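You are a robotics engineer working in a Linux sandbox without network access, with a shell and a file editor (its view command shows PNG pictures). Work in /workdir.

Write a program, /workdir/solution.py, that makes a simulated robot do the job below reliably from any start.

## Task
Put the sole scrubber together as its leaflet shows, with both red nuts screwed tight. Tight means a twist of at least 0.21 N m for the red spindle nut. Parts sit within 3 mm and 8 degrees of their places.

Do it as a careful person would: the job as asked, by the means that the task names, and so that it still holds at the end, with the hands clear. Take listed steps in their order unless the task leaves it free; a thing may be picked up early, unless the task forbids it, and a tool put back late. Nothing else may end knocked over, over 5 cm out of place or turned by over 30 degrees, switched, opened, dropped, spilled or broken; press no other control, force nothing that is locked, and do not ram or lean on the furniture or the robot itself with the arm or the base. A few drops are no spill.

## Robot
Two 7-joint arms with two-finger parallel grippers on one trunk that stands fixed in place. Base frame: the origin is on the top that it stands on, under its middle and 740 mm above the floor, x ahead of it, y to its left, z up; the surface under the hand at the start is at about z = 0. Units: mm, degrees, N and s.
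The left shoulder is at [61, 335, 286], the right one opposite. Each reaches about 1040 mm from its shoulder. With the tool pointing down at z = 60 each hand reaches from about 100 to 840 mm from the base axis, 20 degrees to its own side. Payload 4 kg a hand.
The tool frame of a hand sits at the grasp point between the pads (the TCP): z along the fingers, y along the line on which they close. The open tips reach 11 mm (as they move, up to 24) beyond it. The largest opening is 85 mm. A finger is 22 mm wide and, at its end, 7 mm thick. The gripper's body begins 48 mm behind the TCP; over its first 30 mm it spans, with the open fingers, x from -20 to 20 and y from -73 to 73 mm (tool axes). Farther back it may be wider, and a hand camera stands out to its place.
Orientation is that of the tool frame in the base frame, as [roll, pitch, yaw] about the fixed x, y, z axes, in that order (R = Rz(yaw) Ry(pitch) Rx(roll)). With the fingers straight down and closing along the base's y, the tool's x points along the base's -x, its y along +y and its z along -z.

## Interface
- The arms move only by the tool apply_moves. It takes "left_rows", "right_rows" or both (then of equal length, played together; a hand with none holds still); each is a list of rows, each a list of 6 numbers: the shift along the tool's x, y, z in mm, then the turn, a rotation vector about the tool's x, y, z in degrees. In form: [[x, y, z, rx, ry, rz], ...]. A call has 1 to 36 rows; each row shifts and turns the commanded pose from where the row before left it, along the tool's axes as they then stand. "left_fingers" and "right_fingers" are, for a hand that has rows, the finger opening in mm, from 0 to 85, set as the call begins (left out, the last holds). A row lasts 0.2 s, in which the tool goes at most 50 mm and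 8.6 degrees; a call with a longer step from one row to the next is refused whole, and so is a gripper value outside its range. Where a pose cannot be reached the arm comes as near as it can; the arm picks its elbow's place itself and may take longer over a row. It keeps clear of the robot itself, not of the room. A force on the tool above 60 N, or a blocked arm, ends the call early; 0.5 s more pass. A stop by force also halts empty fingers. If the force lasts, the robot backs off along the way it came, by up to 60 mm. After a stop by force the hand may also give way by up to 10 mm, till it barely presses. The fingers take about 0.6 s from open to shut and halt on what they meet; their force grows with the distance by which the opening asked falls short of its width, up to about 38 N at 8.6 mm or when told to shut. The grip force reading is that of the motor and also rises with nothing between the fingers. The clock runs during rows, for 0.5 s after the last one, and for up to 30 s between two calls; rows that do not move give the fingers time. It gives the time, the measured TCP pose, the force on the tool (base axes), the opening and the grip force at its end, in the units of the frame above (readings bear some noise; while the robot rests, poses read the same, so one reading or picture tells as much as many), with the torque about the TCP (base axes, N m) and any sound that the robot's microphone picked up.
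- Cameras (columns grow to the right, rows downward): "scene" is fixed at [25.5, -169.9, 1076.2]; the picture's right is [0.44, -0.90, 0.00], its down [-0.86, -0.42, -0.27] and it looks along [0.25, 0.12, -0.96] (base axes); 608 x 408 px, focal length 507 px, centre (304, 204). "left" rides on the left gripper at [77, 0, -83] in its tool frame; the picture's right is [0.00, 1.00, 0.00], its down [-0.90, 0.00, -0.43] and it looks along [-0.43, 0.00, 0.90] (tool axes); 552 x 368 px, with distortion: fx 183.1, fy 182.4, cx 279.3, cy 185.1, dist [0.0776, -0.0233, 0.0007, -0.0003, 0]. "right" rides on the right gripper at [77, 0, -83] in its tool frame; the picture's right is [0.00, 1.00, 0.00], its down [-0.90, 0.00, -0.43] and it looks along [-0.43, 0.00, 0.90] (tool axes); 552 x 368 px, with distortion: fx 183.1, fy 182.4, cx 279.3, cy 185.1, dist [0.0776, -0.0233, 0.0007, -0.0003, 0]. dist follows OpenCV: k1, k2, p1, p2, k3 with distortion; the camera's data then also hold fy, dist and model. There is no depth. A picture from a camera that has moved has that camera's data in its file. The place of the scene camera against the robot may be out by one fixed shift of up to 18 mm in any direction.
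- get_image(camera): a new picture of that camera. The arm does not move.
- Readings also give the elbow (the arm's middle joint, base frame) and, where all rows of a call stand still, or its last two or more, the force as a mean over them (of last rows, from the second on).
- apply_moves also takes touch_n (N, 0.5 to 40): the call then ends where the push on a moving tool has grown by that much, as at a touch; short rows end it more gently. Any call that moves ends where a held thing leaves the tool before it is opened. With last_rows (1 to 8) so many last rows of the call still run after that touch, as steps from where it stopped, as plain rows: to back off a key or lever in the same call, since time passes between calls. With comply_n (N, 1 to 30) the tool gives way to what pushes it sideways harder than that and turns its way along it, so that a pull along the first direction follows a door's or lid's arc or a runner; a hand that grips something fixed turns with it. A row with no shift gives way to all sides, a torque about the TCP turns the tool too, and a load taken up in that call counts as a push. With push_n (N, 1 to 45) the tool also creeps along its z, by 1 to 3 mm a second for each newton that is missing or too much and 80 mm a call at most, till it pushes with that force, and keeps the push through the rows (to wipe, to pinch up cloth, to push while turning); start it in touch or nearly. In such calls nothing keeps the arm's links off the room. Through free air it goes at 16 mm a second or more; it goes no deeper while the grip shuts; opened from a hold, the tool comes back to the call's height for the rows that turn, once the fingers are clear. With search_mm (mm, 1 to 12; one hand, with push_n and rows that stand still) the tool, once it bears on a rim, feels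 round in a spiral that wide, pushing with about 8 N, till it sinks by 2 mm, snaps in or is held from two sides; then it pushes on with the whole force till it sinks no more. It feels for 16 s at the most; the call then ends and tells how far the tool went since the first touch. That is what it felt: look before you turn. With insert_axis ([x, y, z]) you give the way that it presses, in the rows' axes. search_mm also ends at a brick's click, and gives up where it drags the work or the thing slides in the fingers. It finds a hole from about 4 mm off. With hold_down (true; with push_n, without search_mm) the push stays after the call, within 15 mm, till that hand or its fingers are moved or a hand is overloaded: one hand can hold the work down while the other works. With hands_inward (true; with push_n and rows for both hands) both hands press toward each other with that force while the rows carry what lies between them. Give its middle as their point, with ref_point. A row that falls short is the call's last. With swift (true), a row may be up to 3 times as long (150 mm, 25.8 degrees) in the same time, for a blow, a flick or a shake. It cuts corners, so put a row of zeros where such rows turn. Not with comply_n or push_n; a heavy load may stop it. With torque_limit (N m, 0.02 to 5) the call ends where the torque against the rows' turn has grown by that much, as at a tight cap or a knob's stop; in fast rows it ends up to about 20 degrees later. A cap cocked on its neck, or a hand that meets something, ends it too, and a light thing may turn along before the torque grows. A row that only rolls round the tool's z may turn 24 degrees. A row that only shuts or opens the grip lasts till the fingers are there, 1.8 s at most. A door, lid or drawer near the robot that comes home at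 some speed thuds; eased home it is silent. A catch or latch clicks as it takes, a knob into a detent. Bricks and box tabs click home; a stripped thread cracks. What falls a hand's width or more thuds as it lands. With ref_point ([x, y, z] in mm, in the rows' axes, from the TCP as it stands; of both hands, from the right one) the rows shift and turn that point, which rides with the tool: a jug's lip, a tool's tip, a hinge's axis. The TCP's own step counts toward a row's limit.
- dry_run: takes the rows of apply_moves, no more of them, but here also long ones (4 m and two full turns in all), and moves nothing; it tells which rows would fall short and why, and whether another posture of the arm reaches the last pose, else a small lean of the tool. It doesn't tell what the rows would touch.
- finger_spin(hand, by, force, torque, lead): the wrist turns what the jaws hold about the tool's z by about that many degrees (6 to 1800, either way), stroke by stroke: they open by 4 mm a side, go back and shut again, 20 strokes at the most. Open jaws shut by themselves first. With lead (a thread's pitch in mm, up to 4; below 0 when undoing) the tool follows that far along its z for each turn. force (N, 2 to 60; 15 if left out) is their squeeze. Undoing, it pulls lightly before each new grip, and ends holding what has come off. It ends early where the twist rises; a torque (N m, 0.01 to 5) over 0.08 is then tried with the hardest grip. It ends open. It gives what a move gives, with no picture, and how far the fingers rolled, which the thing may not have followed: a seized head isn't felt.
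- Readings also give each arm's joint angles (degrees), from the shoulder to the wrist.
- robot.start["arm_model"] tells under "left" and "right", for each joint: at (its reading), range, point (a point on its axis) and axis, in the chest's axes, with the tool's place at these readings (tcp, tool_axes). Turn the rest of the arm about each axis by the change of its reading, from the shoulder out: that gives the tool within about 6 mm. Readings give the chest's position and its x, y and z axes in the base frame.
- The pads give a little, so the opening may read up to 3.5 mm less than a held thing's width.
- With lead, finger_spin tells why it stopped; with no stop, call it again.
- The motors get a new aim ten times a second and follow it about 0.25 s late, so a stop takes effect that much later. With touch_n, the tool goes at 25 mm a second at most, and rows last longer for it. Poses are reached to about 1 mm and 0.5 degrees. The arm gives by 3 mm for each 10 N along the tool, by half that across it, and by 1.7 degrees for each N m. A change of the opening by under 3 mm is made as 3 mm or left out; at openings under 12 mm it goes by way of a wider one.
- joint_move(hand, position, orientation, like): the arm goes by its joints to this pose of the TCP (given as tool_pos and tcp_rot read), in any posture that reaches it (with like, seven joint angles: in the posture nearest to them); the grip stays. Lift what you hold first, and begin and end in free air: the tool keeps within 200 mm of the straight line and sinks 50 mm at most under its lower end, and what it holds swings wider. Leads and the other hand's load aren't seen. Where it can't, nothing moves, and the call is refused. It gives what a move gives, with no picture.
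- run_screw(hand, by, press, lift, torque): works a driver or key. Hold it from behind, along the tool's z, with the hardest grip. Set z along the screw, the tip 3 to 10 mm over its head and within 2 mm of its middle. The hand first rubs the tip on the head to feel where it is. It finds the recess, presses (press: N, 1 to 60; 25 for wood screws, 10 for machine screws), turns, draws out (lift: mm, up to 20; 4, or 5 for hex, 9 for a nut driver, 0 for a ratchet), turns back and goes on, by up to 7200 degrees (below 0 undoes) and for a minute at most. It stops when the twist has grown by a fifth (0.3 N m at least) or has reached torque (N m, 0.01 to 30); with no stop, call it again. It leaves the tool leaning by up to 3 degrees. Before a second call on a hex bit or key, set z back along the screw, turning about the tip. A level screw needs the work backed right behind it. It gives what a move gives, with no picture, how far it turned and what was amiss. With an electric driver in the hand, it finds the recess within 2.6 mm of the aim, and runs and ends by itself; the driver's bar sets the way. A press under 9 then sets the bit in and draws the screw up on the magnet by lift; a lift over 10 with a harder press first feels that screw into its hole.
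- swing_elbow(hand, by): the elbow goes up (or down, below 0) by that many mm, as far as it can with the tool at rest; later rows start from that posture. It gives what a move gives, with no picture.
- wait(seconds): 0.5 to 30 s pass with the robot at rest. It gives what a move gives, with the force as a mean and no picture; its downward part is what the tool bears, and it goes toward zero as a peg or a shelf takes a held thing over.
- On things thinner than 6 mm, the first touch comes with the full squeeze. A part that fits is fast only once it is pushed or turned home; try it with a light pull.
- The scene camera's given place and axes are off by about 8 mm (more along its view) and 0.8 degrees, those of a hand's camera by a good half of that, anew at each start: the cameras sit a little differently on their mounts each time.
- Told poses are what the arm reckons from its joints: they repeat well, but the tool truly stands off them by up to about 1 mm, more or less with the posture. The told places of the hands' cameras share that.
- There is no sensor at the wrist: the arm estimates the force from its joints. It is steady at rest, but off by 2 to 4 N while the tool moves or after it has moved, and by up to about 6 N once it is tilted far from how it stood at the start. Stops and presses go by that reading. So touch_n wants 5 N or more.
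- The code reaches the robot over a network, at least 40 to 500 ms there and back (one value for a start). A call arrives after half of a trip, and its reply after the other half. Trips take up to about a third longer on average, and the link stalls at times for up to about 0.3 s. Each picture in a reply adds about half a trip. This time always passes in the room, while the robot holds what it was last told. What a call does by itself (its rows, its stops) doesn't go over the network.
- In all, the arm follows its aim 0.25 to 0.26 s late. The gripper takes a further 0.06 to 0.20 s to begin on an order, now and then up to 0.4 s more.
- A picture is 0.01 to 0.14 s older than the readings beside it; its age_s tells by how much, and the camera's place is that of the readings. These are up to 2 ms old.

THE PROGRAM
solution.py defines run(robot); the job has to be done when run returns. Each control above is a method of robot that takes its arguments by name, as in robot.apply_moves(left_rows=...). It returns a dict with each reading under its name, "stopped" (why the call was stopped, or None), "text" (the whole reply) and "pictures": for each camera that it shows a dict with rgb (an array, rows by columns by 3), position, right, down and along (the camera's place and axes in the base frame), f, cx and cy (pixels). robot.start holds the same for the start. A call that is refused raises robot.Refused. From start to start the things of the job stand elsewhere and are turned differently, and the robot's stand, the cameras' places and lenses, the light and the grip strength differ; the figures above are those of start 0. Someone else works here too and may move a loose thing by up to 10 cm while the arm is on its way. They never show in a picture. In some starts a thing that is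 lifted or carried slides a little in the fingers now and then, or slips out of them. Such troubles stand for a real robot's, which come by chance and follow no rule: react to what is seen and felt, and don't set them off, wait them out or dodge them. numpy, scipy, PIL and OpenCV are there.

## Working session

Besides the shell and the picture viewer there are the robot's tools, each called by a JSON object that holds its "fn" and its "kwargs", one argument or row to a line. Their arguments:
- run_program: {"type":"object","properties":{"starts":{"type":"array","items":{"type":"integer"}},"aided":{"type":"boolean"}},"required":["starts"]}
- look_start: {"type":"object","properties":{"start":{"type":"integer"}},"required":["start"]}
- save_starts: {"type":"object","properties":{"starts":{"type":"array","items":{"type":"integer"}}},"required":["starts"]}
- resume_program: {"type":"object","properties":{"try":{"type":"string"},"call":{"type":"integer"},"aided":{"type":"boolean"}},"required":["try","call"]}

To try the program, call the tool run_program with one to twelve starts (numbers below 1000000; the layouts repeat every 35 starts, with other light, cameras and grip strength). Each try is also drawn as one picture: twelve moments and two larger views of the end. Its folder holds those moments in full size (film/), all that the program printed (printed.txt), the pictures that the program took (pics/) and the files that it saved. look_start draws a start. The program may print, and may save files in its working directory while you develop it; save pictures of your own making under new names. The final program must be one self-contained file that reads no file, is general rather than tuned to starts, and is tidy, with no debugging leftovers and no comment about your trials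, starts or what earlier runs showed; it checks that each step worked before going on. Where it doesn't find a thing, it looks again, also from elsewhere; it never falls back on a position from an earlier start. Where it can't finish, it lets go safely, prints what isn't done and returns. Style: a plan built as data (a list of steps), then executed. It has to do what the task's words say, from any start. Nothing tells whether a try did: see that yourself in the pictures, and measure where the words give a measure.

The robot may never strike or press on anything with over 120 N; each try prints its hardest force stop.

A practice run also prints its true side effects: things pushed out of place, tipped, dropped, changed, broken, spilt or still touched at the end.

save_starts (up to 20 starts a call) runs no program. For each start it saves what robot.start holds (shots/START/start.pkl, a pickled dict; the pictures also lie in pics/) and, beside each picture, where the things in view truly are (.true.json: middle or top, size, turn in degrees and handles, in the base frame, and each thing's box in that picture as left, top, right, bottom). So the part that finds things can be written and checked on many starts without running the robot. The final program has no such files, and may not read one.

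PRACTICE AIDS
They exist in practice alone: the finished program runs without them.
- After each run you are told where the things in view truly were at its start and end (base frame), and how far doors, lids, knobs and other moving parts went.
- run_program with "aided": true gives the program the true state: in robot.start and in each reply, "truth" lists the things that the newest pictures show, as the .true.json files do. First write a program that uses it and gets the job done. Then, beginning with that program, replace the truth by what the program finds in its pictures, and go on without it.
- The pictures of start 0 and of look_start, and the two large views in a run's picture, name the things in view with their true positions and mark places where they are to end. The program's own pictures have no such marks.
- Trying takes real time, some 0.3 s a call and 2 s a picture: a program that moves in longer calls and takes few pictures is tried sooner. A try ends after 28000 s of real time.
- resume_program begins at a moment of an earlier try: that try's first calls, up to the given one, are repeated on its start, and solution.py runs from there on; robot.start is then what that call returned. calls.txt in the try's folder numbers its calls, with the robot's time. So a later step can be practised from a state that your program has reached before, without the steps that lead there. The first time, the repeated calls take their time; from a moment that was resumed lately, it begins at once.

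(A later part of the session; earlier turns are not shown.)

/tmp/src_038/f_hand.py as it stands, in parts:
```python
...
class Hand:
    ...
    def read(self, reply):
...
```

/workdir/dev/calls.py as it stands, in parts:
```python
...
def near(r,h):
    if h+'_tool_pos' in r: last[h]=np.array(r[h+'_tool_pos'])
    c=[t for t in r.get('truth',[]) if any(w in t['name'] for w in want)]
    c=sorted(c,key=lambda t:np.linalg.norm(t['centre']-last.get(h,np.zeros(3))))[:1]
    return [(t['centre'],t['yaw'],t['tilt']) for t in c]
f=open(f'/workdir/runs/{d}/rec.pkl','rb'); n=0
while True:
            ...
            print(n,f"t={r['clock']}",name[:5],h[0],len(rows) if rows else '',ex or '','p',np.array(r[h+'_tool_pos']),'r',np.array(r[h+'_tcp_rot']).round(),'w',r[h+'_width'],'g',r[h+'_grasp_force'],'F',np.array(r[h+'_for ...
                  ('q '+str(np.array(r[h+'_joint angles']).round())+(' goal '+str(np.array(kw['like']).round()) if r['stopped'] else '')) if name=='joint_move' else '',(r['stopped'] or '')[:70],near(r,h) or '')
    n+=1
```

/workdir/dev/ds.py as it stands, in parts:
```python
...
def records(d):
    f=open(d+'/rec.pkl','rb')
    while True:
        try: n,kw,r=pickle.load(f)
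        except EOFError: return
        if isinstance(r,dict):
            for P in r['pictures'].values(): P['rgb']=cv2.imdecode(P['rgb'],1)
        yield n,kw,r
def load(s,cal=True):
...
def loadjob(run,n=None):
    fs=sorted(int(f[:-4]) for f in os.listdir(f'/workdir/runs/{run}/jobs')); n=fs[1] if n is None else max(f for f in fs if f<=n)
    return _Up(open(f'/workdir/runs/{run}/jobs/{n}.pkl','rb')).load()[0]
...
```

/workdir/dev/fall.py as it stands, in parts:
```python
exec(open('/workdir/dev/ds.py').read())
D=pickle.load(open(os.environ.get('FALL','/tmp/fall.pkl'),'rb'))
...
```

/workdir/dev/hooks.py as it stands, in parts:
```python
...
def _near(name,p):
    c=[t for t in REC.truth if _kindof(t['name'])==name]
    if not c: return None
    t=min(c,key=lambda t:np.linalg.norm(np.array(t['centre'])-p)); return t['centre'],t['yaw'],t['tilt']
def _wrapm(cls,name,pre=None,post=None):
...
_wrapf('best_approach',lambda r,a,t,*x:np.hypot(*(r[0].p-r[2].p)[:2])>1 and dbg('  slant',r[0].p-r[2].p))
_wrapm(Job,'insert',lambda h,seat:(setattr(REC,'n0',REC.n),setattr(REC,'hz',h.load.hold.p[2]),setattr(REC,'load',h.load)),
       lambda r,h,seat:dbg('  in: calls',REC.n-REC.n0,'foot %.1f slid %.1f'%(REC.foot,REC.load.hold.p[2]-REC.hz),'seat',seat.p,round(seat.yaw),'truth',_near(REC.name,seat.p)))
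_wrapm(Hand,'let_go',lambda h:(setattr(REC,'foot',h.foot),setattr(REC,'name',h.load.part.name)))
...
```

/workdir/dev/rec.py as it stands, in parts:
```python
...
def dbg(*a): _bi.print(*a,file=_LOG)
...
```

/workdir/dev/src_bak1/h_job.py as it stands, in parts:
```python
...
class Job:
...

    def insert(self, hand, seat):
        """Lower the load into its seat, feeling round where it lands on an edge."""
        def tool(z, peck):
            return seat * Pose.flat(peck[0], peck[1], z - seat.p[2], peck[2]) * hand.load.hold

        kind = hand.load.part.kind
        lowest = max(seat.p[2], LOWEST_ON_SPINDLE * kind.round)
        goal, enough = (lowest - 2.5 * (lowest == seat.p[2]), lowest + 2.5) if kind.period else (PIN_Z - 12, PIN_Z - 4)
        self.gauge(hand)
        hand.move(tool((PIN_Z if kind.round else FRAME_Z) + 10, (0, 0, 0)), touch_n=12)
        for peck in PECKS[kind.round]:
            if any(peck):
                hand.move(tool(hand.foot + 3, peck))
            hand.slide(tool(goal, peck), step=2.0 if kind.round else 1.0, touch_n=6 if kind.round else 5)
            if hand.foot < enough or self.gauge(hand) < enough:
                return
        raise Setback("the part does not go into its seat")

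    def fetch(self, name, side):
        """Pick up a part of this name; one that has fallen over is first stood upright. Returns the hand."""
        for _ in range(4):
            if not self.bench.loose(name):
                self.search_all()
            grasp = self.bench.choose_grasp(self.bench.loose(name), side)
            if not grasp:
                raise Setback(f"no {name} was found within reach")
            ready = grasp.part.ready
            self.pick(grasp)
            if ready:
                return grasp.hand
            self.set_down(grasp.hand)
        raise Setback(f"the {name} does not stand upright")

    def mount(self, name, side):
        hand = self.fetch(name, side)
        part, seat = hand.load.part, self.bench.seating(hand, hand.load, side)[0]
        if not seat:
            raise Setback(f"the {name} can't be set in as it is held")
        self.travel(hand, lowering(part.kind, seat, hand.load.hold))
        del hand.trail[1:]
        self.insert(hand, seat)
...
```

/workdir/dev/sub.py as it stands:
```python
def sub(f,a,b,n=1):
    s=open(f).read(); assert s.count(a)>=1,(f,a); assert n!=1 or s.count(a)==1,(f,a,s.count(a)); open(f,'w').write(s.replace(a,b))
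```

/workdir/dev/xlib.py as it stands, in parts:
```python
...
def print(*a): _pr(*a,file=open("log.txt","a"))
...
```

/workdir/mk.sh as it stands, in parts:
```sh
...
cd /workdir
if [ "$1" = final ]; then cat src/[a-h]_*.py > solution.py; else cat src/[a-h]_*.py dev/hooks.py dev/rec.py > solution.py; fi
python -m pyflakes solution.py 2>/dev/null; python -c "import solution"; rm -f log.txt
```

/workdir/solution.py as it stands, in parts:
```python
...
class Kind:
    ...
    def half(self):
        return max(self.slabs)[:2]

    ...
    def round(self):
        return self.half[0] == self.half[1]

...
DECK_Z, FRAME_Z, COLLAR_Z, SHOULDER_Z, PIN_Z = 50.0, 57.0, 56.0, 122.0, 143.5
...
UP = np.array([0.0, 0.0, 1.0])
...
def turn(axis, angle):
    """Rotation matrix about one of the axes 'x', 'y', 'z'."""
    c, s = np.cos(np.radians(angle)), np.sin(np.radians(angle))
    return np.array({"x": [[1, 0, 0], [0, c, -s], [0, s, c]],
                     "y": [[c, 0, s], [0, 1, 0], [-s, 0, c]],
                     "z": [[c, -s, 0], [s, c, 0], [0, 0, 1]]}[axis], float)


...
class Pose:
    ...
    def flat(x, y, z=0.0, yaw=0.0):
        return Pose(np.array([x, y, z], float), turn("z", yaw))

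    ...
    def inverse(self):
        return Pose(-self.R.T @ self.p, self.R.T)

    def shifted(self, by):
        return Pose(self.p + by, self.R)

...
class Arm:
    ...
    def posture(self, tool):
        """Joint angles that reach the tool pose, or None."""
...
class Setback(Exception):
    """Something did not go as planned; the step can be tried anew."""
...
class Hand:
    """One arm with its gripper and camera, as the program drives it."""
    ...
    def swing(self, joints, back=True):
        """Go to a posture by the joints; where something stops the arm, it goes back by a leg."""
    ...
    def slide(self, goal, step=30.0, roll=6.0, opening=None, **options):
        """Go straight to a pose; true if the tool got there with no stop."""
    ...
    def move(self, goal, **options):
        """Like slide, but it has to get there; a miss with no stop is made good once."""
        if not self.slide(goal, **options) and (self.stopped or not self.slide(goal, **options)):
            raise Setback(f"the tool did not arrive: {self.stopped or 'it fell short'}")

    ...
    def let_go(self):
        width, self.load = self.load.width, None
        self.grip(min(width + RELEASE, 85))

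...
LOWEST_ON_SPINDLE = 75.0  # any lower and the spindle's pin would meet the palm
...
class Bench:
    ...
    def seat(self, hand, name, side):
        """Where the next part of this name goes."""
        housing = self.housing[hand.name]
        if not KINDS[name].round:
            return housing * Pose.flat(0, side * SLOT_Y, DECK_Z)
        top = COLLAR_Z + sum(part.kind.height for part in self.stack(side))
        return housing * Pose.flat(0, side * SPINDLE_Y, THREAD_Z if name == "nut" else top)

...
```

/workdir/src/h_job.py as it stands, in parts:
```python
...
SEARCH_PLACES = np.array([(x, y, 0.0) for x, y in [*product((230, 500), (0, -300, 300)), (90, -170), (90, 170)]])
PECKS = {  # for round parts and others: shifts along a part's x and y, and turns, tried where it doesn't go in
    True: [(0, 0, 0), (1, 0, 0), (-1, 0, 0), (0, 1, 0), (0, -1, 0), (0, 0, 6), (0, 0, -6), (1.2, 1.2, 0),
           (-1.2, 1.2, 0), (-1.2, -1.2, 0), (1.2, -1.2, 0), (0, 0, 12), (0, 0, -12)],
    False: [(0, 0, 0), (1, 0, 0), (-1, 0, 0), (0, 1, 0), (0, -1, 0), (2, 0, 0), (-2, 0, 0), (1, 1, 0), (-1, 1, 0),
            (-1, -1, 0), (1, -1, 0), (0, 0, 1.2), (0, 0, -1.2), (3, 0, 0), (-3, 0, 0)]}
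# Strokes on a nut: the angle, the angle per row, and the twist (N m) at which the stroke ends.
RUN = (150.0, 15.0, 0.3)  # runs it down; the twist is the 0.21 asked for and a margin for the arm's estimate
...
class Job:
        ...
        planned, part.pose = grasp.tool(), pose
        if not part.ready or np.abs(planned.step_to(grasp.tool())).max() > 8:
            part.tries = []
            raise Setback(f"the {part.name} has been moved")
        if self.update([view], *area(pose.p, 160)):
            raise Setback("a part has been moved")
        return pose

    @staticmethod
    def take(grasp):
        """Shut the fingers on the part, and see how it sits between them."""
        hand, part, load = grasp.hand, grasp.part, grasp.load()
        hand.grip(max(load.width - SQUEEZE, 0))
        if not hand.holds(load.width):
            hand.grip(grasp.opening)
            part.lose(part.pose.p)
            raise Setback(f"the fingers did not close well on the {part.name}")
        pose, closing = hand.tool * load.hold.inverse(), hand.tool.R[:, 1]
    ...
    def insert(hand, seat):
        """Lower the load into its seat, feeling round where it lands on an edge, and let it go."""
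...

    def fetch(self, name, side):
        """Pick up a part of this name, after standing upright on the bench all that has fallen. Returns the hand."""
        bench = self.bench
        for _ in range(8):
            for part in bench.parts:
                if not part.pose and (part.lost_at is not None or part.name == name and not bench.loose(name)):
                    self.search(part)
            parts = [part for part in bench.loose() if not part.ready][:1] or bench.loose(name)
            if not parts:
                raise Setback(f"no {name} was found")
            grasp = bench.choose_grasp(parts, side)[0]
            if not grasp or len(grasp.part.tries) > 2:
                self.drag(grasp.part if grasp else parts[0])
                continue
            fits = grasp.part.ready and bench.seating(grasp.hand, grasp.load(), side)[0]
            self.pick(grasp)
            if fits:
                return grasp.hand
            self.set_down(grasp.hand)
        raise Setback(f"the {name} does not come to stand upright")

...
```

View /workdir/runs/040_start122/film.png

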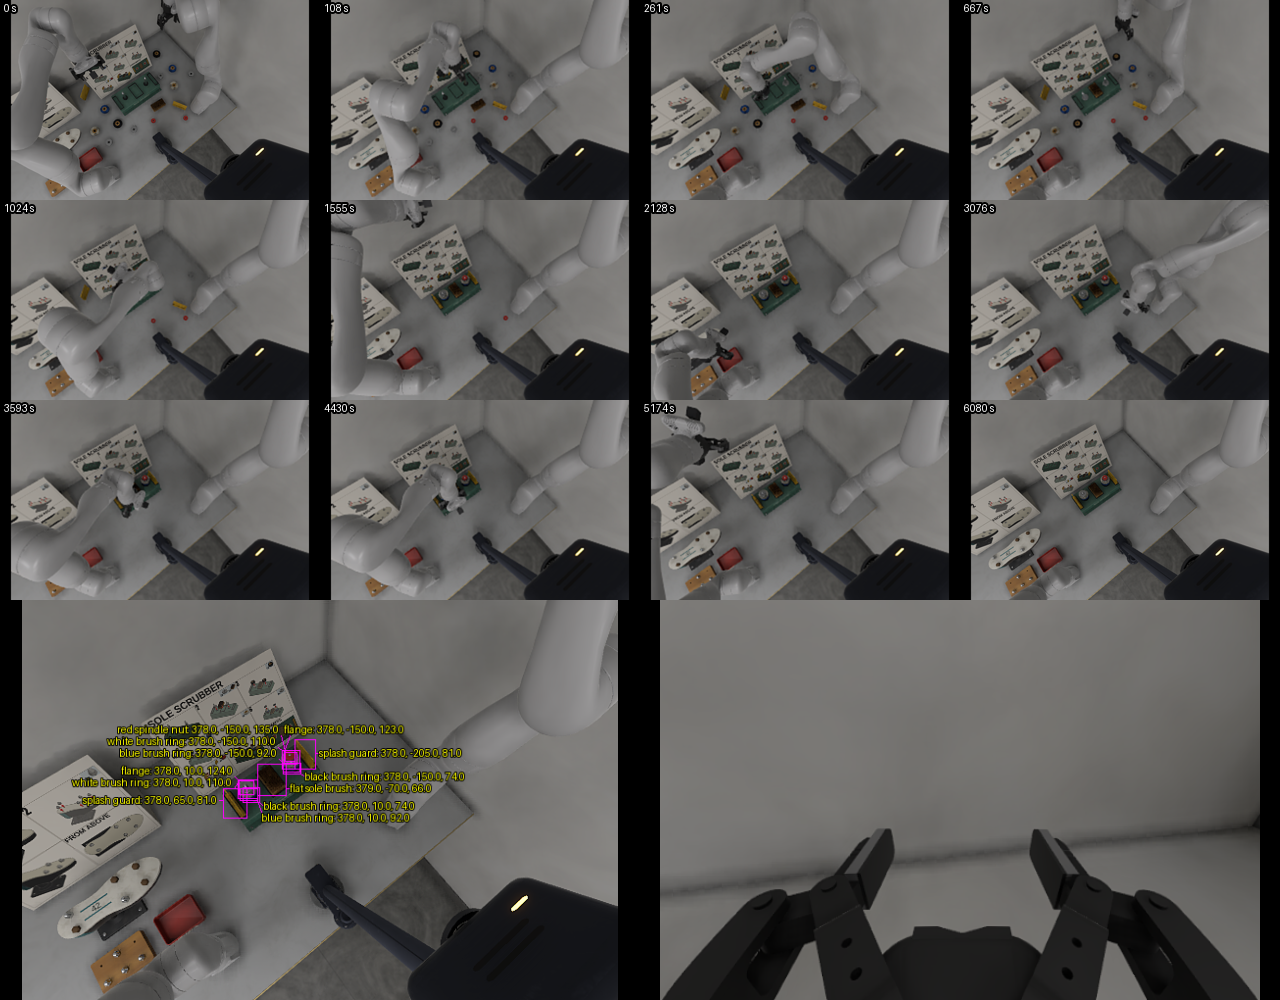

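```bash
cd /workdir; cat > /tmp/l3.py <<'E'
exec(open('/workdir/dev/ds.py').read())
def recs(d):
    f=open(d+'/rec.pkl','rb')
    while True:
        try: yield pickle.load(f)
        except EOFError: return
rows=[]
for d in ['/workdir/runs/040_start120','/workdir/runs/040_start122']:
    prev=None
    for n,kw,r in recs(d):
        if not isinstance(r,dict) or 'clock' not in r: prev=None; continue
        if n=='joint_move' and prev and prev[0]=='joint_move':
            h=kw['hand']; p=prev[1]
            rows.append((np.linalg.norm(np.subtract(r[h+'_tool_pos'],p[h+'_tool_pos'])),np.abs(np.subtract(r[h+'_joint angles'],p[h+'_joint angles'])).max(),r['clock']-p['clock']))
            txt=r['text']
        prev=(n,r)
rows=np.array(sorted(rows,key=lambda x:x[1])); print(len(rows)); print(rows[::max(len(rows)//28,1)]); print(txt[:600])
E
python /tmp/l3.py; python dev/calls.py 040_start117 424 455 guard | cut -c1-230 | grep "apply l 1[0-9]" | sed 's/stopped in row \([0-9]*\).*as muc/row \1/' | cut -c1-170; cat > /tmp/l4.py <<'E'
exec(open('/workdir/dev/ds.py').read())
for i,(n,kw,r) in enumerate(records('/workdir/runs/040_start117')):
    if i==425: print([t for t in r['truth'] if 'guard' in t['name'] or 'hous' in t['name'] or 'scrub' in t['name']]); break
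j=loadjob('040_start117',402); print({h:(P.p,P.yaw) for h,P in j.bench.housing.items()})
E
python /tmp/l4.py
```

```text
564
[[290.03  14.1    2.3 ]
 [283.09  22.     2.  ]
 [280.69  23.4    2.  ]
 [253.26  23.9    2.  ]
 [273.4   24.3    1.9 ]
 [270.63  24.6    2.  ]
 [289.35  26.1    2.3 ]
 [385.74  27.5    2.9 ]
 [385.92  27.8    2.1 ]
 [434.06  30.3    2.4 ]
 [436.3   34.4    2.6 ]
 [311.3   37.5    2.8 ]
 [307.88  46.9    3.2 ]
 [474.62  49.8    3.1 ]
 [297.92  57.7    3.7 ]
 [257.05  60.9    3.9 ]
 [487.22  63.2    4.1 ]
 [ 11.1   69.8    4.3 ]
 [ 10.85  70.4    4.4 ]
 [ 11.67  71.     4.4 ]
 [487.5   76.1    4.7 ]
 [473.17  81.8    4.9 ]
 [ 10.16 100.6    5.9 ]
 [ 72.21 113.8    6.5 ]
 [437.87 121.2    6.9 ]
 [ 41.06 125.3    7.1 ]
 [ 41.43 135.3    7.7 ]
 [ 41.17 136.9    7.7 ]
 [ 20.36 138.6    7.8 ]]
clock: 6079.9
left_tool_pos: [449.5, 330.1, 1025.7]
left_tcp_rot: [-80.0, -0.1, -89.9]
left_force: [-1.6, -0.6, -0.1]
left_ft_torque: [-0.21, -0.12, 0.04]
left_width: 85.1
left_grasp_force: 0.1
left_joint angles: [0.9, -10.1, 0.5, 40.3, 0.7, 49.7, 89.7]
left_elbow: [-13.0, 336.9, 700.0]
right_tool_pos: [448.5, -330.3, 1026.3]
right_tcp_rot: [80.0, 0.0, 90.1]
right_force: [0.2, 0.0, 1.9]
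right_ft_torque: [0.12, 0.08, -0.33]
right_width: 85.1
right_grasp_force: 0.0
right_joint angles: [3.4, -10.1, 2.0, 39.9, 1.6, 50.2, 89.6]
right_elbow: [-12.9, -340.0, 700.0]
chest position: [0.0, -0.1, 285.9]

425 t=993.0 apply l 15 {'touch_n': 5} p [ 427.3 -155.   121.4] r [180.   0.  -0.] w 4.1 g 27.6 F [-0.4 -2.  -0.1]  row 10 [([427.0, -156.0, 88.0], 90.0, 0)]
427 t=996.3 apply l 15 {'touch_n': 5} p [ 426.2 -155.1  121.5] r [180.   0.  -0.] w 4.1 g 26.9 F [-1.1 -1.3  0.5]  row 9h [([426.0, -156.0, 88.0], 90.0, 0)]
429 t=999.9 apply l 15 {'touch_n': 5} p [ 428.6 -155.2  121.3] r [180.   0.  -0.] w 4.1 g 26.8 F [-0.7 -0.6 -0.2]  row 9h [([428.0, -156.0, 88.0], 90.0, 0)]
431 t=1003.1 apply l 14 {'touch_n': 5} p [ 427.8 -156.5  121.2] r [180.   0.  -0.] w 4.1 g 27.5 F [-0.7 -0.5  0. ]  row 8h [([427.0, -157.0, 88.0], 90.0, 0)]
433 t=1006.3 apply l 14 {'touch_n': 5} p [ 427.1 -154.2  121.4] r [180.   0.  -0.] w 4.1 g 27.2 F [-0.3  0.  -0.2]  row 8h [([426.0, -155.0, 88.0], 90.0, 0)]
435 t=1009.7 apply l 15 {'touch_n': 5} p [ 425.3 -155.2  121.5] r [180.   0.  -0.] w 4.1 g 26.9 F [-0.4 -1.   0.6]  row 9h [([425.0, -155.0, 88.0], 90.0, 0)]
437 t=1013.1 apply l 15 {'touch_n': 5} p [ 429.6 -155.4  121.2] r [180.   0.  -0.] w 4.1 g 27.1 F [-0.4 -1.3  0.3]  row 9h [([429.0, -156.0, 88.0], 90.0, 0)]
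439 t=1016.2 apply l 14 {'touch_n': 5} p [ 426.5 -155.7  121.3] r [180.   0.  -0.] w 4.1 g 27.2 F [-1.1 -0.5  1. ]  row 8h [([426.0, -156.0, 88.0], 90.0, 0)]
441 t=1019.5 apply l 14 {'touch_n': 5} p [ 428.6 -156.3  121.3] r [180.   0.  -0.] w 4.1 g 27.4 F [-0.3 -0.7  0.9]  row 9h [([428.0, -157.0, 88.0], 90.0, 0)]
443 t=1022.7 apply l 14 {'touch_n': 5} p [ 428.2 -154.2  121.4] r [180.   0.  -0.] w 4.1 g 27.2 F [ 0.4 -0.5 -0.4]  row 8h [([427.0, -155.0, 88.0], 90.0, 0)]
445 t=1026.0 apply l 15 {'touch_n': 5} p [ 426.  -154.2  121.4] r [180.   0.  -0.] w 4.1 g 27.1 F [-0.4  0.6  0. ]  row 9h [([425.0, -155.0, 88.0], 90.0, 0)]
447 t=1029.4 apply l 15 {'touch_n': 5} p [ 427.6 -155.1  121.3] r [180.   0.   1.] w 4.1 g 27.5 F [-0.2 -0.4  0.1]  row 9h [([427.0, -155.0, 88.0], 91.0, 0)]
449 t=1032.7 apply l 14 {'touch_n': 5} p [ 427.6 -155.1  121.3] r [180.   0.  -2.] w 4.1 g 26.8 F [ 0.8 -0.1  0.4]  row 8h [([427.0, -155.0, 88.0], 88.0, 0)]
451 t=1036.1 apply l 14 {'touch_n': 5} p [ 424.3 -155.5  121.3] r [-180.    0.    0.] w 4.1 g 27.3 F [-0.5 -0.2  0.4]  row 9h [([423.0, -156.0, 88.0], 90.0, 0)]
453 t=1039.4 apply l 14 {'touch_n': 5} p [ 430.6 -155.6  121.3] r [-180.    0.    0.] w 4.1 g 27.0 F [-0.5 -0.2  0.1]  row 9h [([430.0, -156.0, 88.0], 90.0, 0)]
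455 t=1043.5 apply l 14 {'touch_n': 11} p [ 427.7 -155.4  121.4] r [-180.    0.    0.] w 4.1 g 26.8 F [-0.8 -1.5  0.3]  row 13 [([427.0, -156.0, 88.0], 90.0, 0)]
[{'name': 'splash guard', 'centre': [427.0, -156.0, 88.0], 'size': [18.0, 90.0, 62.0], 'yaw': 90.0, 'tilt': 0, 'foot_top_z': [57.0, 119.0]}, {'name': 'splash guard', 'centre': [274.0, -263.0, 31.0], 'size': [18.0, 90.0, 62.0], 'yaw': -163.0, 'tilt': 0, 'foot_top_z': [0.0, 62.0]}, {'name': 'scrubber leaflet', 'centre': [623.0, -25.0, 133.0], 'size': [420.0, 193.0, 265.0], 'yaw': -91.0, 'tilt': 0, 'foot_top_z': [0.0, 265.0]}]
{'right': (array([428.5 , -20.68,   0.  ]), np.float64(-0.10568451257900346)), 'left': (array([428.11, -20.2 ,   0.  ]), np.float64(-0.2009198783929339))}
```

```bash
cd /workdir; cat > /tmp/l5.py <<'E'
import glob,re,collections
st=collections.defaultdict(list)
for d in sorted(glob.glob('/workdir/runs/03[3-9]_*')+glob.glob('/workdir/runs/04*')):
    try: L=open(d+'/log.txt').read().split('\n')
    except: continue
    for l in L:
        if m:=re.match(r'== #\d+ t=\S+ mount (.*) -?\d',l): name=m[1].split()[-1]
        if m:=re.match(r'  in: calls (\d+) foot (\S+) slid (\S+)',l): st[name].append((int(m[1])-3)//2); 
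        if m and name in('guard','brush') and (float(m[2])>51.2 or int(m[1])>19): print(d[-12:],name,l[:150])
        if 'SETBACK in insert' in l and 'slipped' not in l: print(d[-12:],name,l[:150])
for k,v in st.items(): print(k,len(v),sorted(collections.Counter(v).items()))
E
python /tmp/l5.py; grep -l "search_mm" runs/*/calls.txt dev/*.py 2>/dev/null | head
```

```text
/033_start11 flange !! #542 t=1304.4 SETBACK in insert: the part does not go into its seat
/033_start11 flange !! #602 t=1427.2 SETBACK in insert: the part does not go into its seat
/033_start11 flange !! #655 t=1514.0 SETBACK in insert: the part does not go into its seat
/033_start11 flange !! #708 t=1600.3 SETBACK in insert: the part does not go into its seat
/033_start11 flange !! #761 t=1687.2 SETBACK in insert: the part does not go into its seat
/033_start11 flange !! #814 t=1774.4 SETBACK in insert: the part does not go into its seat
/033_start11 flange !! #867 t=1861.5 SETBACK in insert: the part does not go into its seat
/033_start11 flange !! #920 t=1949.3 SETBACK in insert: the part does not go into its seat
/033_start11 flange !! #973 t=2036.5 SETBACK in insert: the part does not go into its seat
/035_start36 guard !! #446 t=1070.4 SETBACK in insert: the part does not go into its seat
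/035_start40 guard   in: calls 25 foot 50.2 slid -0.1 seat [428.09 114.66  50.  ] -180 truth ([427.0, 115.0, 81.0], -90.0, 0)
/035_start43 nut !! #603 t=1449.7 SETBACK in insert: the part does not go into its seat
/036_start41 ring !! #689 t=1974.5 SETBACK in insert: the part does not go into its seat
/036_start44 brush   in: calls 7 foot 53.8 slid -0.4 seat [428.72 -69.34  50.  ] 180 truth ([428.0, -70.0, 66.0], 89.0, 0)
/036_start44 guard !! #823 t=2112.1 SETBACK in insert: the part does not go into its seat
/036_start47 ring !! #425 t=1132.3 SETBACK in insert: the part does not go into its seat
/036_start53 brush !! #242 t=630.9 SETBACK in insert: the part does not go into its seat
/036_start54 ring !! #697 t=1891.4 SETBACK in insert: the part does not go into its seat
/037_start36 flange !! #797 t=2398.8 SETBACK in insert: the part does not go into its seat
/037_start37 guard !! #1097 t=2938.2 SETBACK in insert: the part does not go into its seat
/037_start37 guard !! #1393 t=3750.3 SETBACK in insert: the part does not go into its seat
/037_start38 ring !! #294 t=674.1 SETBACK in insert: the part does not go into its seat
/037_start47 guard   in: calls 5 foot 53.9 slid -0.1 seat [428.84 114.25  50.  ] 180 truth ([428.0, 115.0, 81.0], 90.0, 0)
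/038_start79 guard   in: calls 43 foot 50.0 slid -0.4 seat [428.69  63.75  50.  ] 180 truth ([428.0, 65.0, 81.0], 90.0, 0)
039_start109 ring !! #353 t=979.8 SETBACK in insert: the part does not go into its seat
039_start109 ring !! #472 t=1241.6 SETBACK in insert: the part does not go into its seat
039_start116 guard   in: calls 21 foot 49.7 slid 0.1 seat [428.4  114.73  50.  ] 0 truth ([428.0, 116.0, 81.0], -90.0, 0)
040_start117 guard   in: calls 43 foot 54.0 slid 0.1 seat [ 427.64 -155.2    50.  ] 180 truth ([428.0, -155.0, 84.0], 90.0, 5)
040_start118 guard   in: calls 21 foot 50.1 slid -0.2 seat [ 428.21 -105.42   50.  ] 0 truth ([428.0, -105.0, 81.0], 90.0, 0)
040_start122 brush !! #137 t=318.9 SETBACK in insert: the part meets something above its seat
040_start140 guard   in: calls 6 foot 51.9 slid 0.1 seat [ 428.51 -155.     50.  ] 0 truth ([427.0, -155.0, 81.0], -90.0, 0)
flange 208 [(1, 203), (2, 1), (3, 3), (4, 1)]
brush 57 [(1, 38), (2, 5), (3, 8), (5, 3), (6, 3)]
ring 320 [(1, 295), (2, 6), (3, 7), (5, 2), (6, 5), (7, 5)]
guard 105 [(1, 64), (2, 17), (3, 12), (4, 1), (5, 1), (7, 5), (9, 2), (11, 1), (20, 2)]
nut 88 [(1, 85), (2, 1), (4, 1), (7, 1)]
dev/e8.py
```

```bash
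cd /workdir; cat dev/e8.py | head -70; grep -B3 -A8 "meets something" runs/040_start122/log.txt | cut -c1-200; python dev/calls.py 040_start122 133 139 brush | cut -c1-250
```

```text
def run(robot):
    x=X(robot); h='right'; ch={h:Chain(robot.start,h)}
    def brief(r): return '|'.join(l for l in r['text'].split('\n') if not any(k in l for k in ('chest','elbow','angles','allow','left_','mean','grasp')))
    def look(h,tag):
        r=x.shot(h,tag); p,_=pose(x.r,h)
        print('   truth',[(t['name'],t['centre'],t['yaw'],t['tilt']) for t in r['truth'] if ('guard' in t['name'] or 'flat' in t['name']) and t['centre'][2]>50])
    def view(h,p,yaw,tag=None):
        R=down(yaw); q=ch[h].ana(p,R); x.jm(h,p,R,q)
    def grip(h,w,n=1):
        x.r=robot.apply_moves(**{h+'_rows':[[0]*6]*n,h+'_fingers':w}); print('grip',w,x.r[h+'_width'])
    def trial(S,zs,offs):
        for dx,dy,da in offs:
            print('=====',dx,dy,da)
            x.go(h,[S[0]+dx,S[1]+dy,zs+14],down(-180+da)); x.go(h,[S[0]+dx,S[1]+dy,zs-2],down(-180+da),step=2,touch_n=5); look(h,'t')
            x.r=robot.apply_moves(right_rows=[[0]*6]*3,push_n=8,search_mm=4); print('spin',brief(x.r)); look(h,'s')
            p,R=pose(x.r,h); x.go(h,p+[0,0,15],R)
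    view(h,[175,174,200],-129); x.go(h,[175,174,36],down(-129),68); grip(h,0); x.go(h,[175,174,210],down(-129)); view(h,[428,-20,210],-180)
    trial((428,-20),86,[(0,0,0),(2,0,0),(0,1.5,0),(-1.5,-1.5,1),(1,1,-2)])
    x.go(h,[428,-20,210],down(-180)); view(h,[175,174,200],-129); x.go(h,[175,174,37],down(-129)); grip(h,70); x.go(h,[175,174,210],down(-129))
    view(h,[525,-307,200],-151); x.go(h,[525,-307,110],down(-151),38); x.go(h,[525,-307,66],down(-151)); grip(h,0); x.go(h,[525,-307,220],down(-151)); view(h,[428,-155,220],-180)
    trial((429,-155),116,[(0,0,0),(2,0,0),(0,1.5,0),(-1.5,-1.5,1),(1,1,-2)])
== #115 t=267.1 mount brush 0
pick left [ 224. -132.    0.] up [0. 0. 1.] axis 1 yaw 85 lean 0 spare 16.0 gap 28.1
  held #130 [ 223.88 -131.64] 85.3 w 44.8 in tool [ 0.11 -0.   37.8 ] truth ([224.0, -133.0, 16.0], -5.0, 0)
!! #137 t=318.9 SETBACK in insert: the part meets something above its seat
#138 set_down
== #147 t=344.1 mount brush 0
#147 look_round [378.22 -69.78  50.  ]
!! #157 NOT ON SEAT brush 4
#157 search brush [ 200. -120.   16.]
#157 look_round [ 200. -120.   16.]
update changed [('brush', array([ 201., -122.])), ('black ring', array([282., 141.])), ('black ring', array([ 540., -362.])), ('blue ring', array([410., 156.])), ('blue ring', array([ 376., -377.])), 
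#170 look_round [ 201.12 -122.06   16.  ]
133 t=307.3 apply l 4 {'touch_n': 20} p [ 224.  -131.9  188.1] r [180.  -0. -95.] w 44.8 g 27.2 F [-1.  -1.1 -0.2]   [([224.0, -133.0, 166.0], -5.0, 0)]
134 t=311.9 joint l   p [378.  -69.8 217.7] r [180.  -0.  -0.] w 44.8 g 27.8 F [-1.9 -1.4  0.7] q [ 52.  31.   0.  81.  -0.  68. -51.]  [([379.0, -70.0, 189.0], 90.0, 1)]
135 dry_run every row is in reach
136 t=317.1 apply l 4 {'touch_n': 12} p [378.5 -73.1 109.5] r [-180.   -0.    0.] w 44.8 g 28.2 F [0.  0.  1.3]   [([380.0, -73.0, 74.0], 90.0, 2)]
137 t=318.9 apply l 13 {'touch_n': 9} p [377.2 -73.1 108. ] r [-180.   -0.    0.] w 44.8 g 27.5 F [-1.4 -0.1  1.1]  stopped in row 6 (left hand): the force on the tool changed by as much [([379.0, -73.0, 73.0], 90.0, 0)]
138 t=324.0 apply l 4 {'touch_n': 20} p [378.2 -70.2 217.8] r [-180.   -0.    0.] w 44.8 g 27.4 F [-2.2  0.3 -0.6]   [([380.0, -70.0, 183.0], 90.0, 0)]
139 t=326.8 joint l   p [ 199.9 -119.8  188.2] r [-180.   -0.  -60.] w 44.8 g 27.8 F [ 0.1 -1.   1.3] q [ 72.  28.  -1.  92.   1.  59. -14.]  [([201.0, -121.0, 153.0], 30.0, 0)]
```

```bash
cd /workdir; cat > /tmp/e.py <<'E'
exec(open('dev/sub.py').read())
s=open('src/h_job.py').read()
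a=s.index('    @staticmethod\n    def insert'); b=s.index('    def fetch')
s=s[:a]+'''    def insert(self, hand, seat):
        """Lower the load into its seat and let it go."""
        load, kind = hand.load, hand.load.part.kind
        rim, aside = (PIN_Z, 8) if kind.round else (FRAME_Z, 3)

        # Setting it on the rim first levels it, and tells how far it has slid down in the fingers.
        beside = seat * Pose.flat(*aside * load.hold.R[:2, 1], rim - seat.p[2]) * load.hold
        hand.move(beside.shifted(UP * 14), touch_n=12)
        hand.slide(beside.shifted(UP * -5), step=1.5, touch_n=6 if kind.round else 9)
        if hand.foot > rim + 10:
            raise Setback("the part meets something above its seat")
        load.hold = load.hold.shifted(UP * max(hand.foot - rim, -1))

        if not (self.thread_on if kind.round else self.slot_in)(hand, seat):
            raise Setback("the part does not go into its seat")
        hand.let_go()

    @staticmethod
    def thread_on(hand, seat):
        """Lower a round load over its spindle, feeling round where it lands on an edge; true once it is on."""
        def tool(z):
            return seat * Pose.flat(peck[0], peck[1], z - seat.p[2], peck[2]) * hand.load.hold

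        ledge = SHOULDER_Z if hand.load.part.kind.period else PIN_Z  # the lowest edge on which it may catch
        lowest = max(seat.p[2], LOWEST_ON_SPINDLE)
        for (scale, force), steps in product(((1, 6), (0.5, 11)), PECKS):
            peck = scale * np.array(steps)
            hand.move(tool(hand.foot + 4), touch_n=15)
            hand.slide(tool(lowest - 3 * (lowest == seat.p[2])), step=2, touch_n=force)
            if hand.foot < min(lowest + 9, ledge - 1.5):
                return True
        return False

    @staticmethod
    def slot_in(hand, seat):
        """Dip one end of an oblong load into its frame, push it up to the wall and lower the other; true once it is in."""
        def tool(ahead, z, dip):
            return seat * Pose(end + [way * ahead, aside, z - DECK_Z], turn("y", way * dip)) * Pose.flat(*-end) * hold

        hold, way = hand.load.hold, -np.sign(seat.R[0, 0])  # the end nearer to the robot goes first
        end = np.array([way * hand.load.part.kind.half[0], 0, 0])
        for aside in SIDESTEPS:
            hand.move(tool(-5, FRAME_Z + 4, DIP), touch_n=15)
            hand.slide(tool(-5, DECK_Z - 2, DIP), step=1, touch_n=9)
            if hand.foot < FRAME_Z - 1.5:
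                hand.slide(tool(4, DECK_Z + 1, DIP), step=0.7, touch_n=6)
                wall = way * ((seat.inverse() * hand.tool * hold.inverse())(end) - end)[0]
                hand.slide(tool(wall, DECK_Z + 1, 0), roll=0.7, touch_n=12)
                hand.slide(tool(wall, DECK_Z - 4, 0), step=1, touch_n=11)
                if hand.foot < DECK_Z + 1.5:
                    return True
        return False

'''+s[b:]
a=s.index('PECKS = {'); b=s.index('# Strokes on a nut')
s=s[:a]+'''PECKS = [  # shifts along a round part's x and y, and turns, tried where it doesn't go over its spindle
    (0, 0, 0), (1, 0, 0), (-1, 0, 0), (0, 1, 0), (0, -1, 0), (0, 0, 6), (0, 0, -6),
    (1.2, 1.2, 0), (-1.2, 1.2, 0), (-1.2, -1.2, 0), (1.2, -1.2, 0), (0, 0, 12), (0, 0, -12)]
SIDESTEPS = (0, 0.8, -0.8, 1.6, -1.6, 0.4, -0.4, 2.4, -2.4, 1.2, -1.2)  # likewise across an oblong part
DIP = 4.5  # the slope of an oblong part with one end on the deck and the other on its frame
'''+s[b:]
open('src/h_job.py','w').write(s)
sub('dev/hooks.py',"_wrapm(Job,'insert',lambda h,seat:","_wrapm(Job,'insert',lambda j,h,seat:")
sub('dev/hooks.py',"lambda r,h,seat:dbg('  in: calls'","lambda r,j,h,seat:dbg('  in: calls'")
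E
python /tmp/e.py; cat > dev/x_slot.py <<'E'

# ---- experiment: repeated insertions with errors put in
PLAN=[('mount','brush',0),('mount','guard',-1)]
_ins=Job.insert
def _insert(self,hand,seat):
    rng=np.random.default_rng(int(abs(hand.tool.p).sum()*1000)); real=Hand.let_go; top=hand.aim; name=hand.load.part.name
    for k in range(8):
        err=rng.uniform(-1,1,3)*[2.2,1.5,0.8]; n0=REC.n
        Hand.let_go=lambda h:None
        try:
            _ins(self,hand,seat*Pose.flat(err[0],err[1],0,err[2])); ok='ok'
        except Slip: Hand.let_go=real; raise
        except Setback as e: ok=str(e)
        Hand.let_go=real
        dbg('TRIAL',name,err.round(1),'calls',REC.n-n0,'foot %.1f'%hand.foot,ok,_near(name,seat.p),f'#{n0}')
        hand.slide(hand.aim.shifted(UP*25),step=3,touch_n=15)
    if name=='brush':
        hand.move(top)
        for d in (20,40,80,160):
            for s in (1,0):
                t0=REC.clock; hand.swing(hand.arm.posture(top.shifted(np.array([-d*s,0,0.])))); dbg('JM',d,'%.2f'%(REC.clock-t0))
    return _ins(self,hand,seat)
Job.insert=_insert
E
sed -i "s/_wrapm(Job,'insert'/_wrapm(Job,'insert'/" dev/hooks.py; cat src/[a-h]_*.py dev/hooks.py dev/rec.py dev/x_slot.py > solution.py; sed -i "s/lambda r,j,h,seat:dbg('  in: calls',REC.n-REC.n0,'foot %.1f slid %.1f'%(REC.foot,REC.load.hold.p\[2\]-REC.hz),'seat',seat.p,round(seat.yaw),'truth',_near(REC.name,seat.p)))/lambda r,j,h,seat:None)/" solution.py; grep -c "in: calls" solution.py; python -c "import ast;ast.parse(open('/workdir/solution.py').read())"
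```

```text
0
```

{"fn": "run_program", "kwargs": {
  "starts": [75,77,117,71],
  "aided": true
}}

```text
start 75: the program ran to its end; ended at 678 s after 307 calls; force stops 0; side effects: none; picture: runs/041_start75/film.png
truly, at the start (base frame, mm): black brush ring middle [182.0, 241.0, 9.0], turned -170.0 degrees; blue brush ring middle [484.0, 227.0, 9.0], turned -71.0 degrees; white brush ring middle [596.0, 267.0, 9.0], turned 70.0 degrees; flange middle [297.0, 103.0, 5.0], turned -16.0 degrees; flange middle [203.0, 149.0, 5.0], turned 117.0 degrees; splash guard middle [356.0, 211.0, 31.0], turned 108.0 degrees; black brush ring middle [424.0, -215.0, 9.0], turned 10.0 degrees; blue brush ring middle [508.0, -404.0, 9.0], turned 42.0 degrees; white brush ring middle [335.0, -290.0, 9.0], turned 76.0 degrees; flange middle [226.0, -175.0, 5.0], turned -141.0 degrees; flange middle [438.0, -310.0, 5.0], turned -155.0 degrees; splash guard middle [146.0, -182.0, 31.0], turned 180.0 degrees; flat sole brush middle [245.0, -46.0, 16.0], turned -95.0 degrees; red spindle nut middle [281.0, 271.0, 7.0], turned -44.0 degrees; red spindle nut middle [406.0, -417.0, 7.0], turned 176.0 degrees; worn stud middle [360.0, 420.0, 133.0], turned -90.0 degrees
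truly, at the end (base frame, mm): black brush ring middle [182.0, 241.0, 9.0], turned -170.0 degrees; blue brush ring middle [484.0, 227.0, 9.0], turned -71.0 degrees; white brush ring middle [596.0, 267.0, 9.0], turned 70.0 degrees; flange middle [297.0, 103.0, 5.0], turned -16.0 degrees; flange middle [203.0, 149.0, 5.0], turned 117.0 degrees; splash guard middle [356.0, 211.0, 31.0], turned 108.0 degrees; black brush ring middle [424.0, -215.0, 9.0], turned 10.0 degrees; blue brush ring middle [508.0, -404.0, 9.0], turned 42.0 degrees; white brush ring middle [335.0, -290.0, 9.0], turned 76.0 degrees; flange middle [226.0, -175.0, 5.0], turned -141.0 degrees; flange middle [438.0, -310.0, 5.0], turned -155.0 degrees; splash guard middle [429.0, -156.0, 81.0], turned -90.0 degrees; flat sole brush middle [427.0, -20.0, 66.0], turned -90.0 degrees; red spindle nut middle [281.0, 271.0, 7.0], turned -44.0 degrees; red spindle nut middle [406.0, -417.0, 7.0], turned 176.0 degrees
The sole scrubber is put together and both nuts are tight.

start 77: the program ran to its end; ended at 609 s after 271 calls; force stops 0; side effects: none; picture: runs/041_start77/film.png
truly, at the start (base frame, mm): black brush ring middle [567.0, 179.0, 9.0], turned -83.0 degrees; blue brush ring middle [359.0, 210.0, 9.0], turned -108.0 degrees; white brush ring middle [450.0, 164.0, 9.0], turned -82.0 degrees; flange middle [464.0, 290.0, 5.0], turned 86.0 degrees; flange middle [238.0, 182.0, 5.0], turned 101.0 degrees; splash guard middle [356.0, 83.0, 31.0], turned 139.0 degrees; black brush ring middle [535.0, -418.0, 9.0], turned 43.0 degrees; blue brush ring middle [213.0, -306.0, 9.0], turned 0.0 degrees; white brush ring middle [253.0, -54.0, 9.0], turned 8.0 degrees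; flange middle [188.0, -214.0, 5.0], turned 39.0 degrees; flange middle [150.0, -139.0, 5.0], turned -170.0 degrees; splash guard middle [348.0, -375.0, 31.0], turned 8.0 degrees; flat sole brush middle [212.0, 59.0, 16.0], turned 78.0 degrees; red spindle nut middle [175.0, 154.0, 7.0], turned -30.0 degrees; red spindle nut middle [276.0, -448.0, 7.0], turned -50.0 degrees; worn stud middle [360.0, 320.0, 133.0], turned -90.0 degrees
truly, at the end (base frame, mm): black brush ring middle [567.0, 179.0, 9.0], turned -83.0 degrees; blue brush ring middle [359.0, 210.0, 9.0], turned -108.0 degrees; white brush ring middle [450.0, 164.0, 9.0], turned -82.0 degrees; flange middle [464.0, 290.0, 5.0], turned 86.0 degrees; flange middle [238.0, 182.0, 5.0], turned 101.0 degrees; splash guard middle [428.0, -255.0, 81.0], turned 90.0 degrees; black brush ring middle [535.0, -418.0, 9.0], turned 43.0 degrees; blue brush ring middle [213.0, -306.0, 9.0], turned 0.0 degrees; white brush ring middle [253.0, -54.0, 9.0], turned 8.0 degrees; flange middle [188.0, -214.0, 5.0], turned 39.0 degrees; flange middle [150.0, -139.0, 5.0], turned -170.0 degrees; splash guard middle [348.0, -375.0, 31.0], turned 8.0 degrees; flat sole brush middle [428.0, -120.0, 66.0], turned 90.0 degrees; red spindle nut middle [175.0, 154.0, 7.0], turned -30.0 degrees; red spindle nut middle [276.0, -448.0, 7.0], turned -50.0 degrees
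The sole scrubber is put together and both nuts are tight.

start 117: the program ran to its end; ended at 638 s after 285 calls; force stops 0; side effects: none; picture: runs/041_start117/film.png
truly, at the start (base frame, mm): black brush ring middle [226.0, 199.0, 9.0], turned -111.0 degrees; blue brush ring middle [440.0, 254.0, 9.0], turned 66.0 degrees; white brush ring middle [550.0, 274.0, 9.0], turned -60.0 degrees; flange middle [198.0, 285.0, 5.0], turned -174.0 degrees; flange middle [296.0, 102.0, 5.0], turned -160.0 degrees; splash guard middle [366.0, 263.0, 31.0], turned -9.0 degrees; black brush ring middle [322.0, -376.0, 9.0], turned 72.0 degrees; blue brush ring middle [512.0, -415.0, 9.0], turned -48.0 degrees; white brush ring middle [156.0, -115.0, 9.0], turned 15.0 degrees; flange middle [285.0, -7.0, 5.0], turned -92.0 degrees; flange middle [155.0, -29.0, 5.0], turned 119.0 degrees; splash guard middle [274.0, -263.0, 31.0], turned -163.0 degrees; flat sole brush middle [406.0, -261.0, 16.0], turned -120.0 degrees; red spindle nut middle [391.0, 164.0, 7.0], turned 140.0 degrees; red spindle nut middle [546.0, -295.0, 7.0], turned -133.0 degrees; worn stud middle [412.0, 420.0, 133.0], turned -90.0 degrees
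truly, at the end (base frame, mm): black brush ring middle [226.0, 199.0, 9.0], turned -111.0 degrees; blue brush ring middle [440.0, 254.0, 9.0], turned 66.0 degrees; white brush ring middle [550.0, 274.0, 9.0], turned -60.0 degrees; flange middle [198.0, 285.0, 5.0], turned -174.0 degrees; flange middle [296.0, 102.0, 5.0], turned -160.0 degrees; splash guard middle [366.0, 263.0, 31.0], turned -9.0 degrees; black brush ring middle [322.0, -376.0, 9.0], turned 72.0 degrees; blue brush ring middle [512.0, -415.0, 9.0], turned -48.0 degrees; white brush ring middle [156.0, -115.0, 9.0], turned 15.0 degrees; flange middle [285.0, -7.0, 5.0], turned -92.0 degrees; flange middle [155.0, -29.0, 5.0], turned 119.0 degrees; splash guard middle [429.0, -156.0, 81.0], turned -90.0 degrees; flat sole brush middle [427.0, -20.0, 66.0], turned -90.0 degrees; red spindle nut middle [391.0, 164.0, 7.0], turned 140.0 degrees; red spindle nut middle [546.0, -295.0, 7.0], turned -133.0 degrees
The sole scrubber is put together and both nuts are tight.

start 71: the program ran to its end; ended at 651 s after 285 calls; force stops 0; side effects: none; picture: runs/041_start71/film.png
truly, at the start (base frame, mm): black brush ring middle [411.0, 341.0, 9.0], turned -156.0 degrees; blue brush ring middle [520.0, 284.0, 9.0], turned -128.0 degrees; white brush ring middle [274.0, 167.0, 9.0], turned 42.0 degrees; flange middle [273.0, -83.0, 5.0], turned -71.0 degrees; flange middle [176.0, 213.0, 5.0], turned 143.0 degrees; splash guard middle [394.0, 219.0, 31.0], turned -46.0 degrees; black brush ring middle [597.0, -358.0, 9.0], turned -10.0 degrees; blue brush ring middle [357.0, -282.0, 9.0], turned -172.0 degrees; white brush ring middle [402.0, -403.0, 9.0], turned 93.0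 degrees; flange middle [174.0, -130.0, 5.0], turned -111.0 degrees; flange middle [215.0, -14.0, 5.0], turned 107.0 degrees; splash guard middle [204.0, -239.0, 31.0], turned -101.0 degrees; flat sole brush middle [455.0, -278.0, 16.0], turned 152.0 degrees; red spindle nut middle [322.0, 247.0, 7.0], turned 178.0 degrees; red spindle nut middle [312.0, -358.0, 7.0], turned 71.0 degrees; scrubber leaflet middle [627.0, -25.0, 133.0], turned -89.0 degrees
truly, at the end (base frame, mm): black brush ring middle [411.0, 341.0, 9.0], turned -156.0 degrees; blue brush ring middle [520.0, 284.0, 9.0], turned -128.0 degrees; white brush ring middle [274.0, 167.0, 9.0], turned 42.0 degrees; flange middle [273.0, -83.0, 5.0], turned -71.0 degrees; flange middle [176.0, 213.0, 5.0], turned 143.0 degrees; splash guard middle [394.0, 219.0, 31.0], turned -46.0 degrees; black brush ring middle [597.0, -358.0, 9.0], turned -10.0 degrees; blue brush ring middle [357.0, -282.0, 9.0], turned -172.0 degrees; white brush ring middle [402.0, -403.0, 9.0], turned 93.0 degrees; flange middle [174.0, -130.0, 5.0], turned -111.0 degrees; flange middle [215.0, -14.0, 5.0], turned 107.0 degrees; splash guard middle [428.0, -155.0, 81.0], turned -90.0 degrees; flat sole brush middle [429.0, -20.0, 66.0], turned 90.0 degrees; red spindle nut middle [322.0, 247.0, 7.0], turned 178.0 degrees; red spindle nut middle [312.0, -358.0, 7.0], turned 71.0 degrees
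The sole scrubber is put together and both nuts are tight.
```

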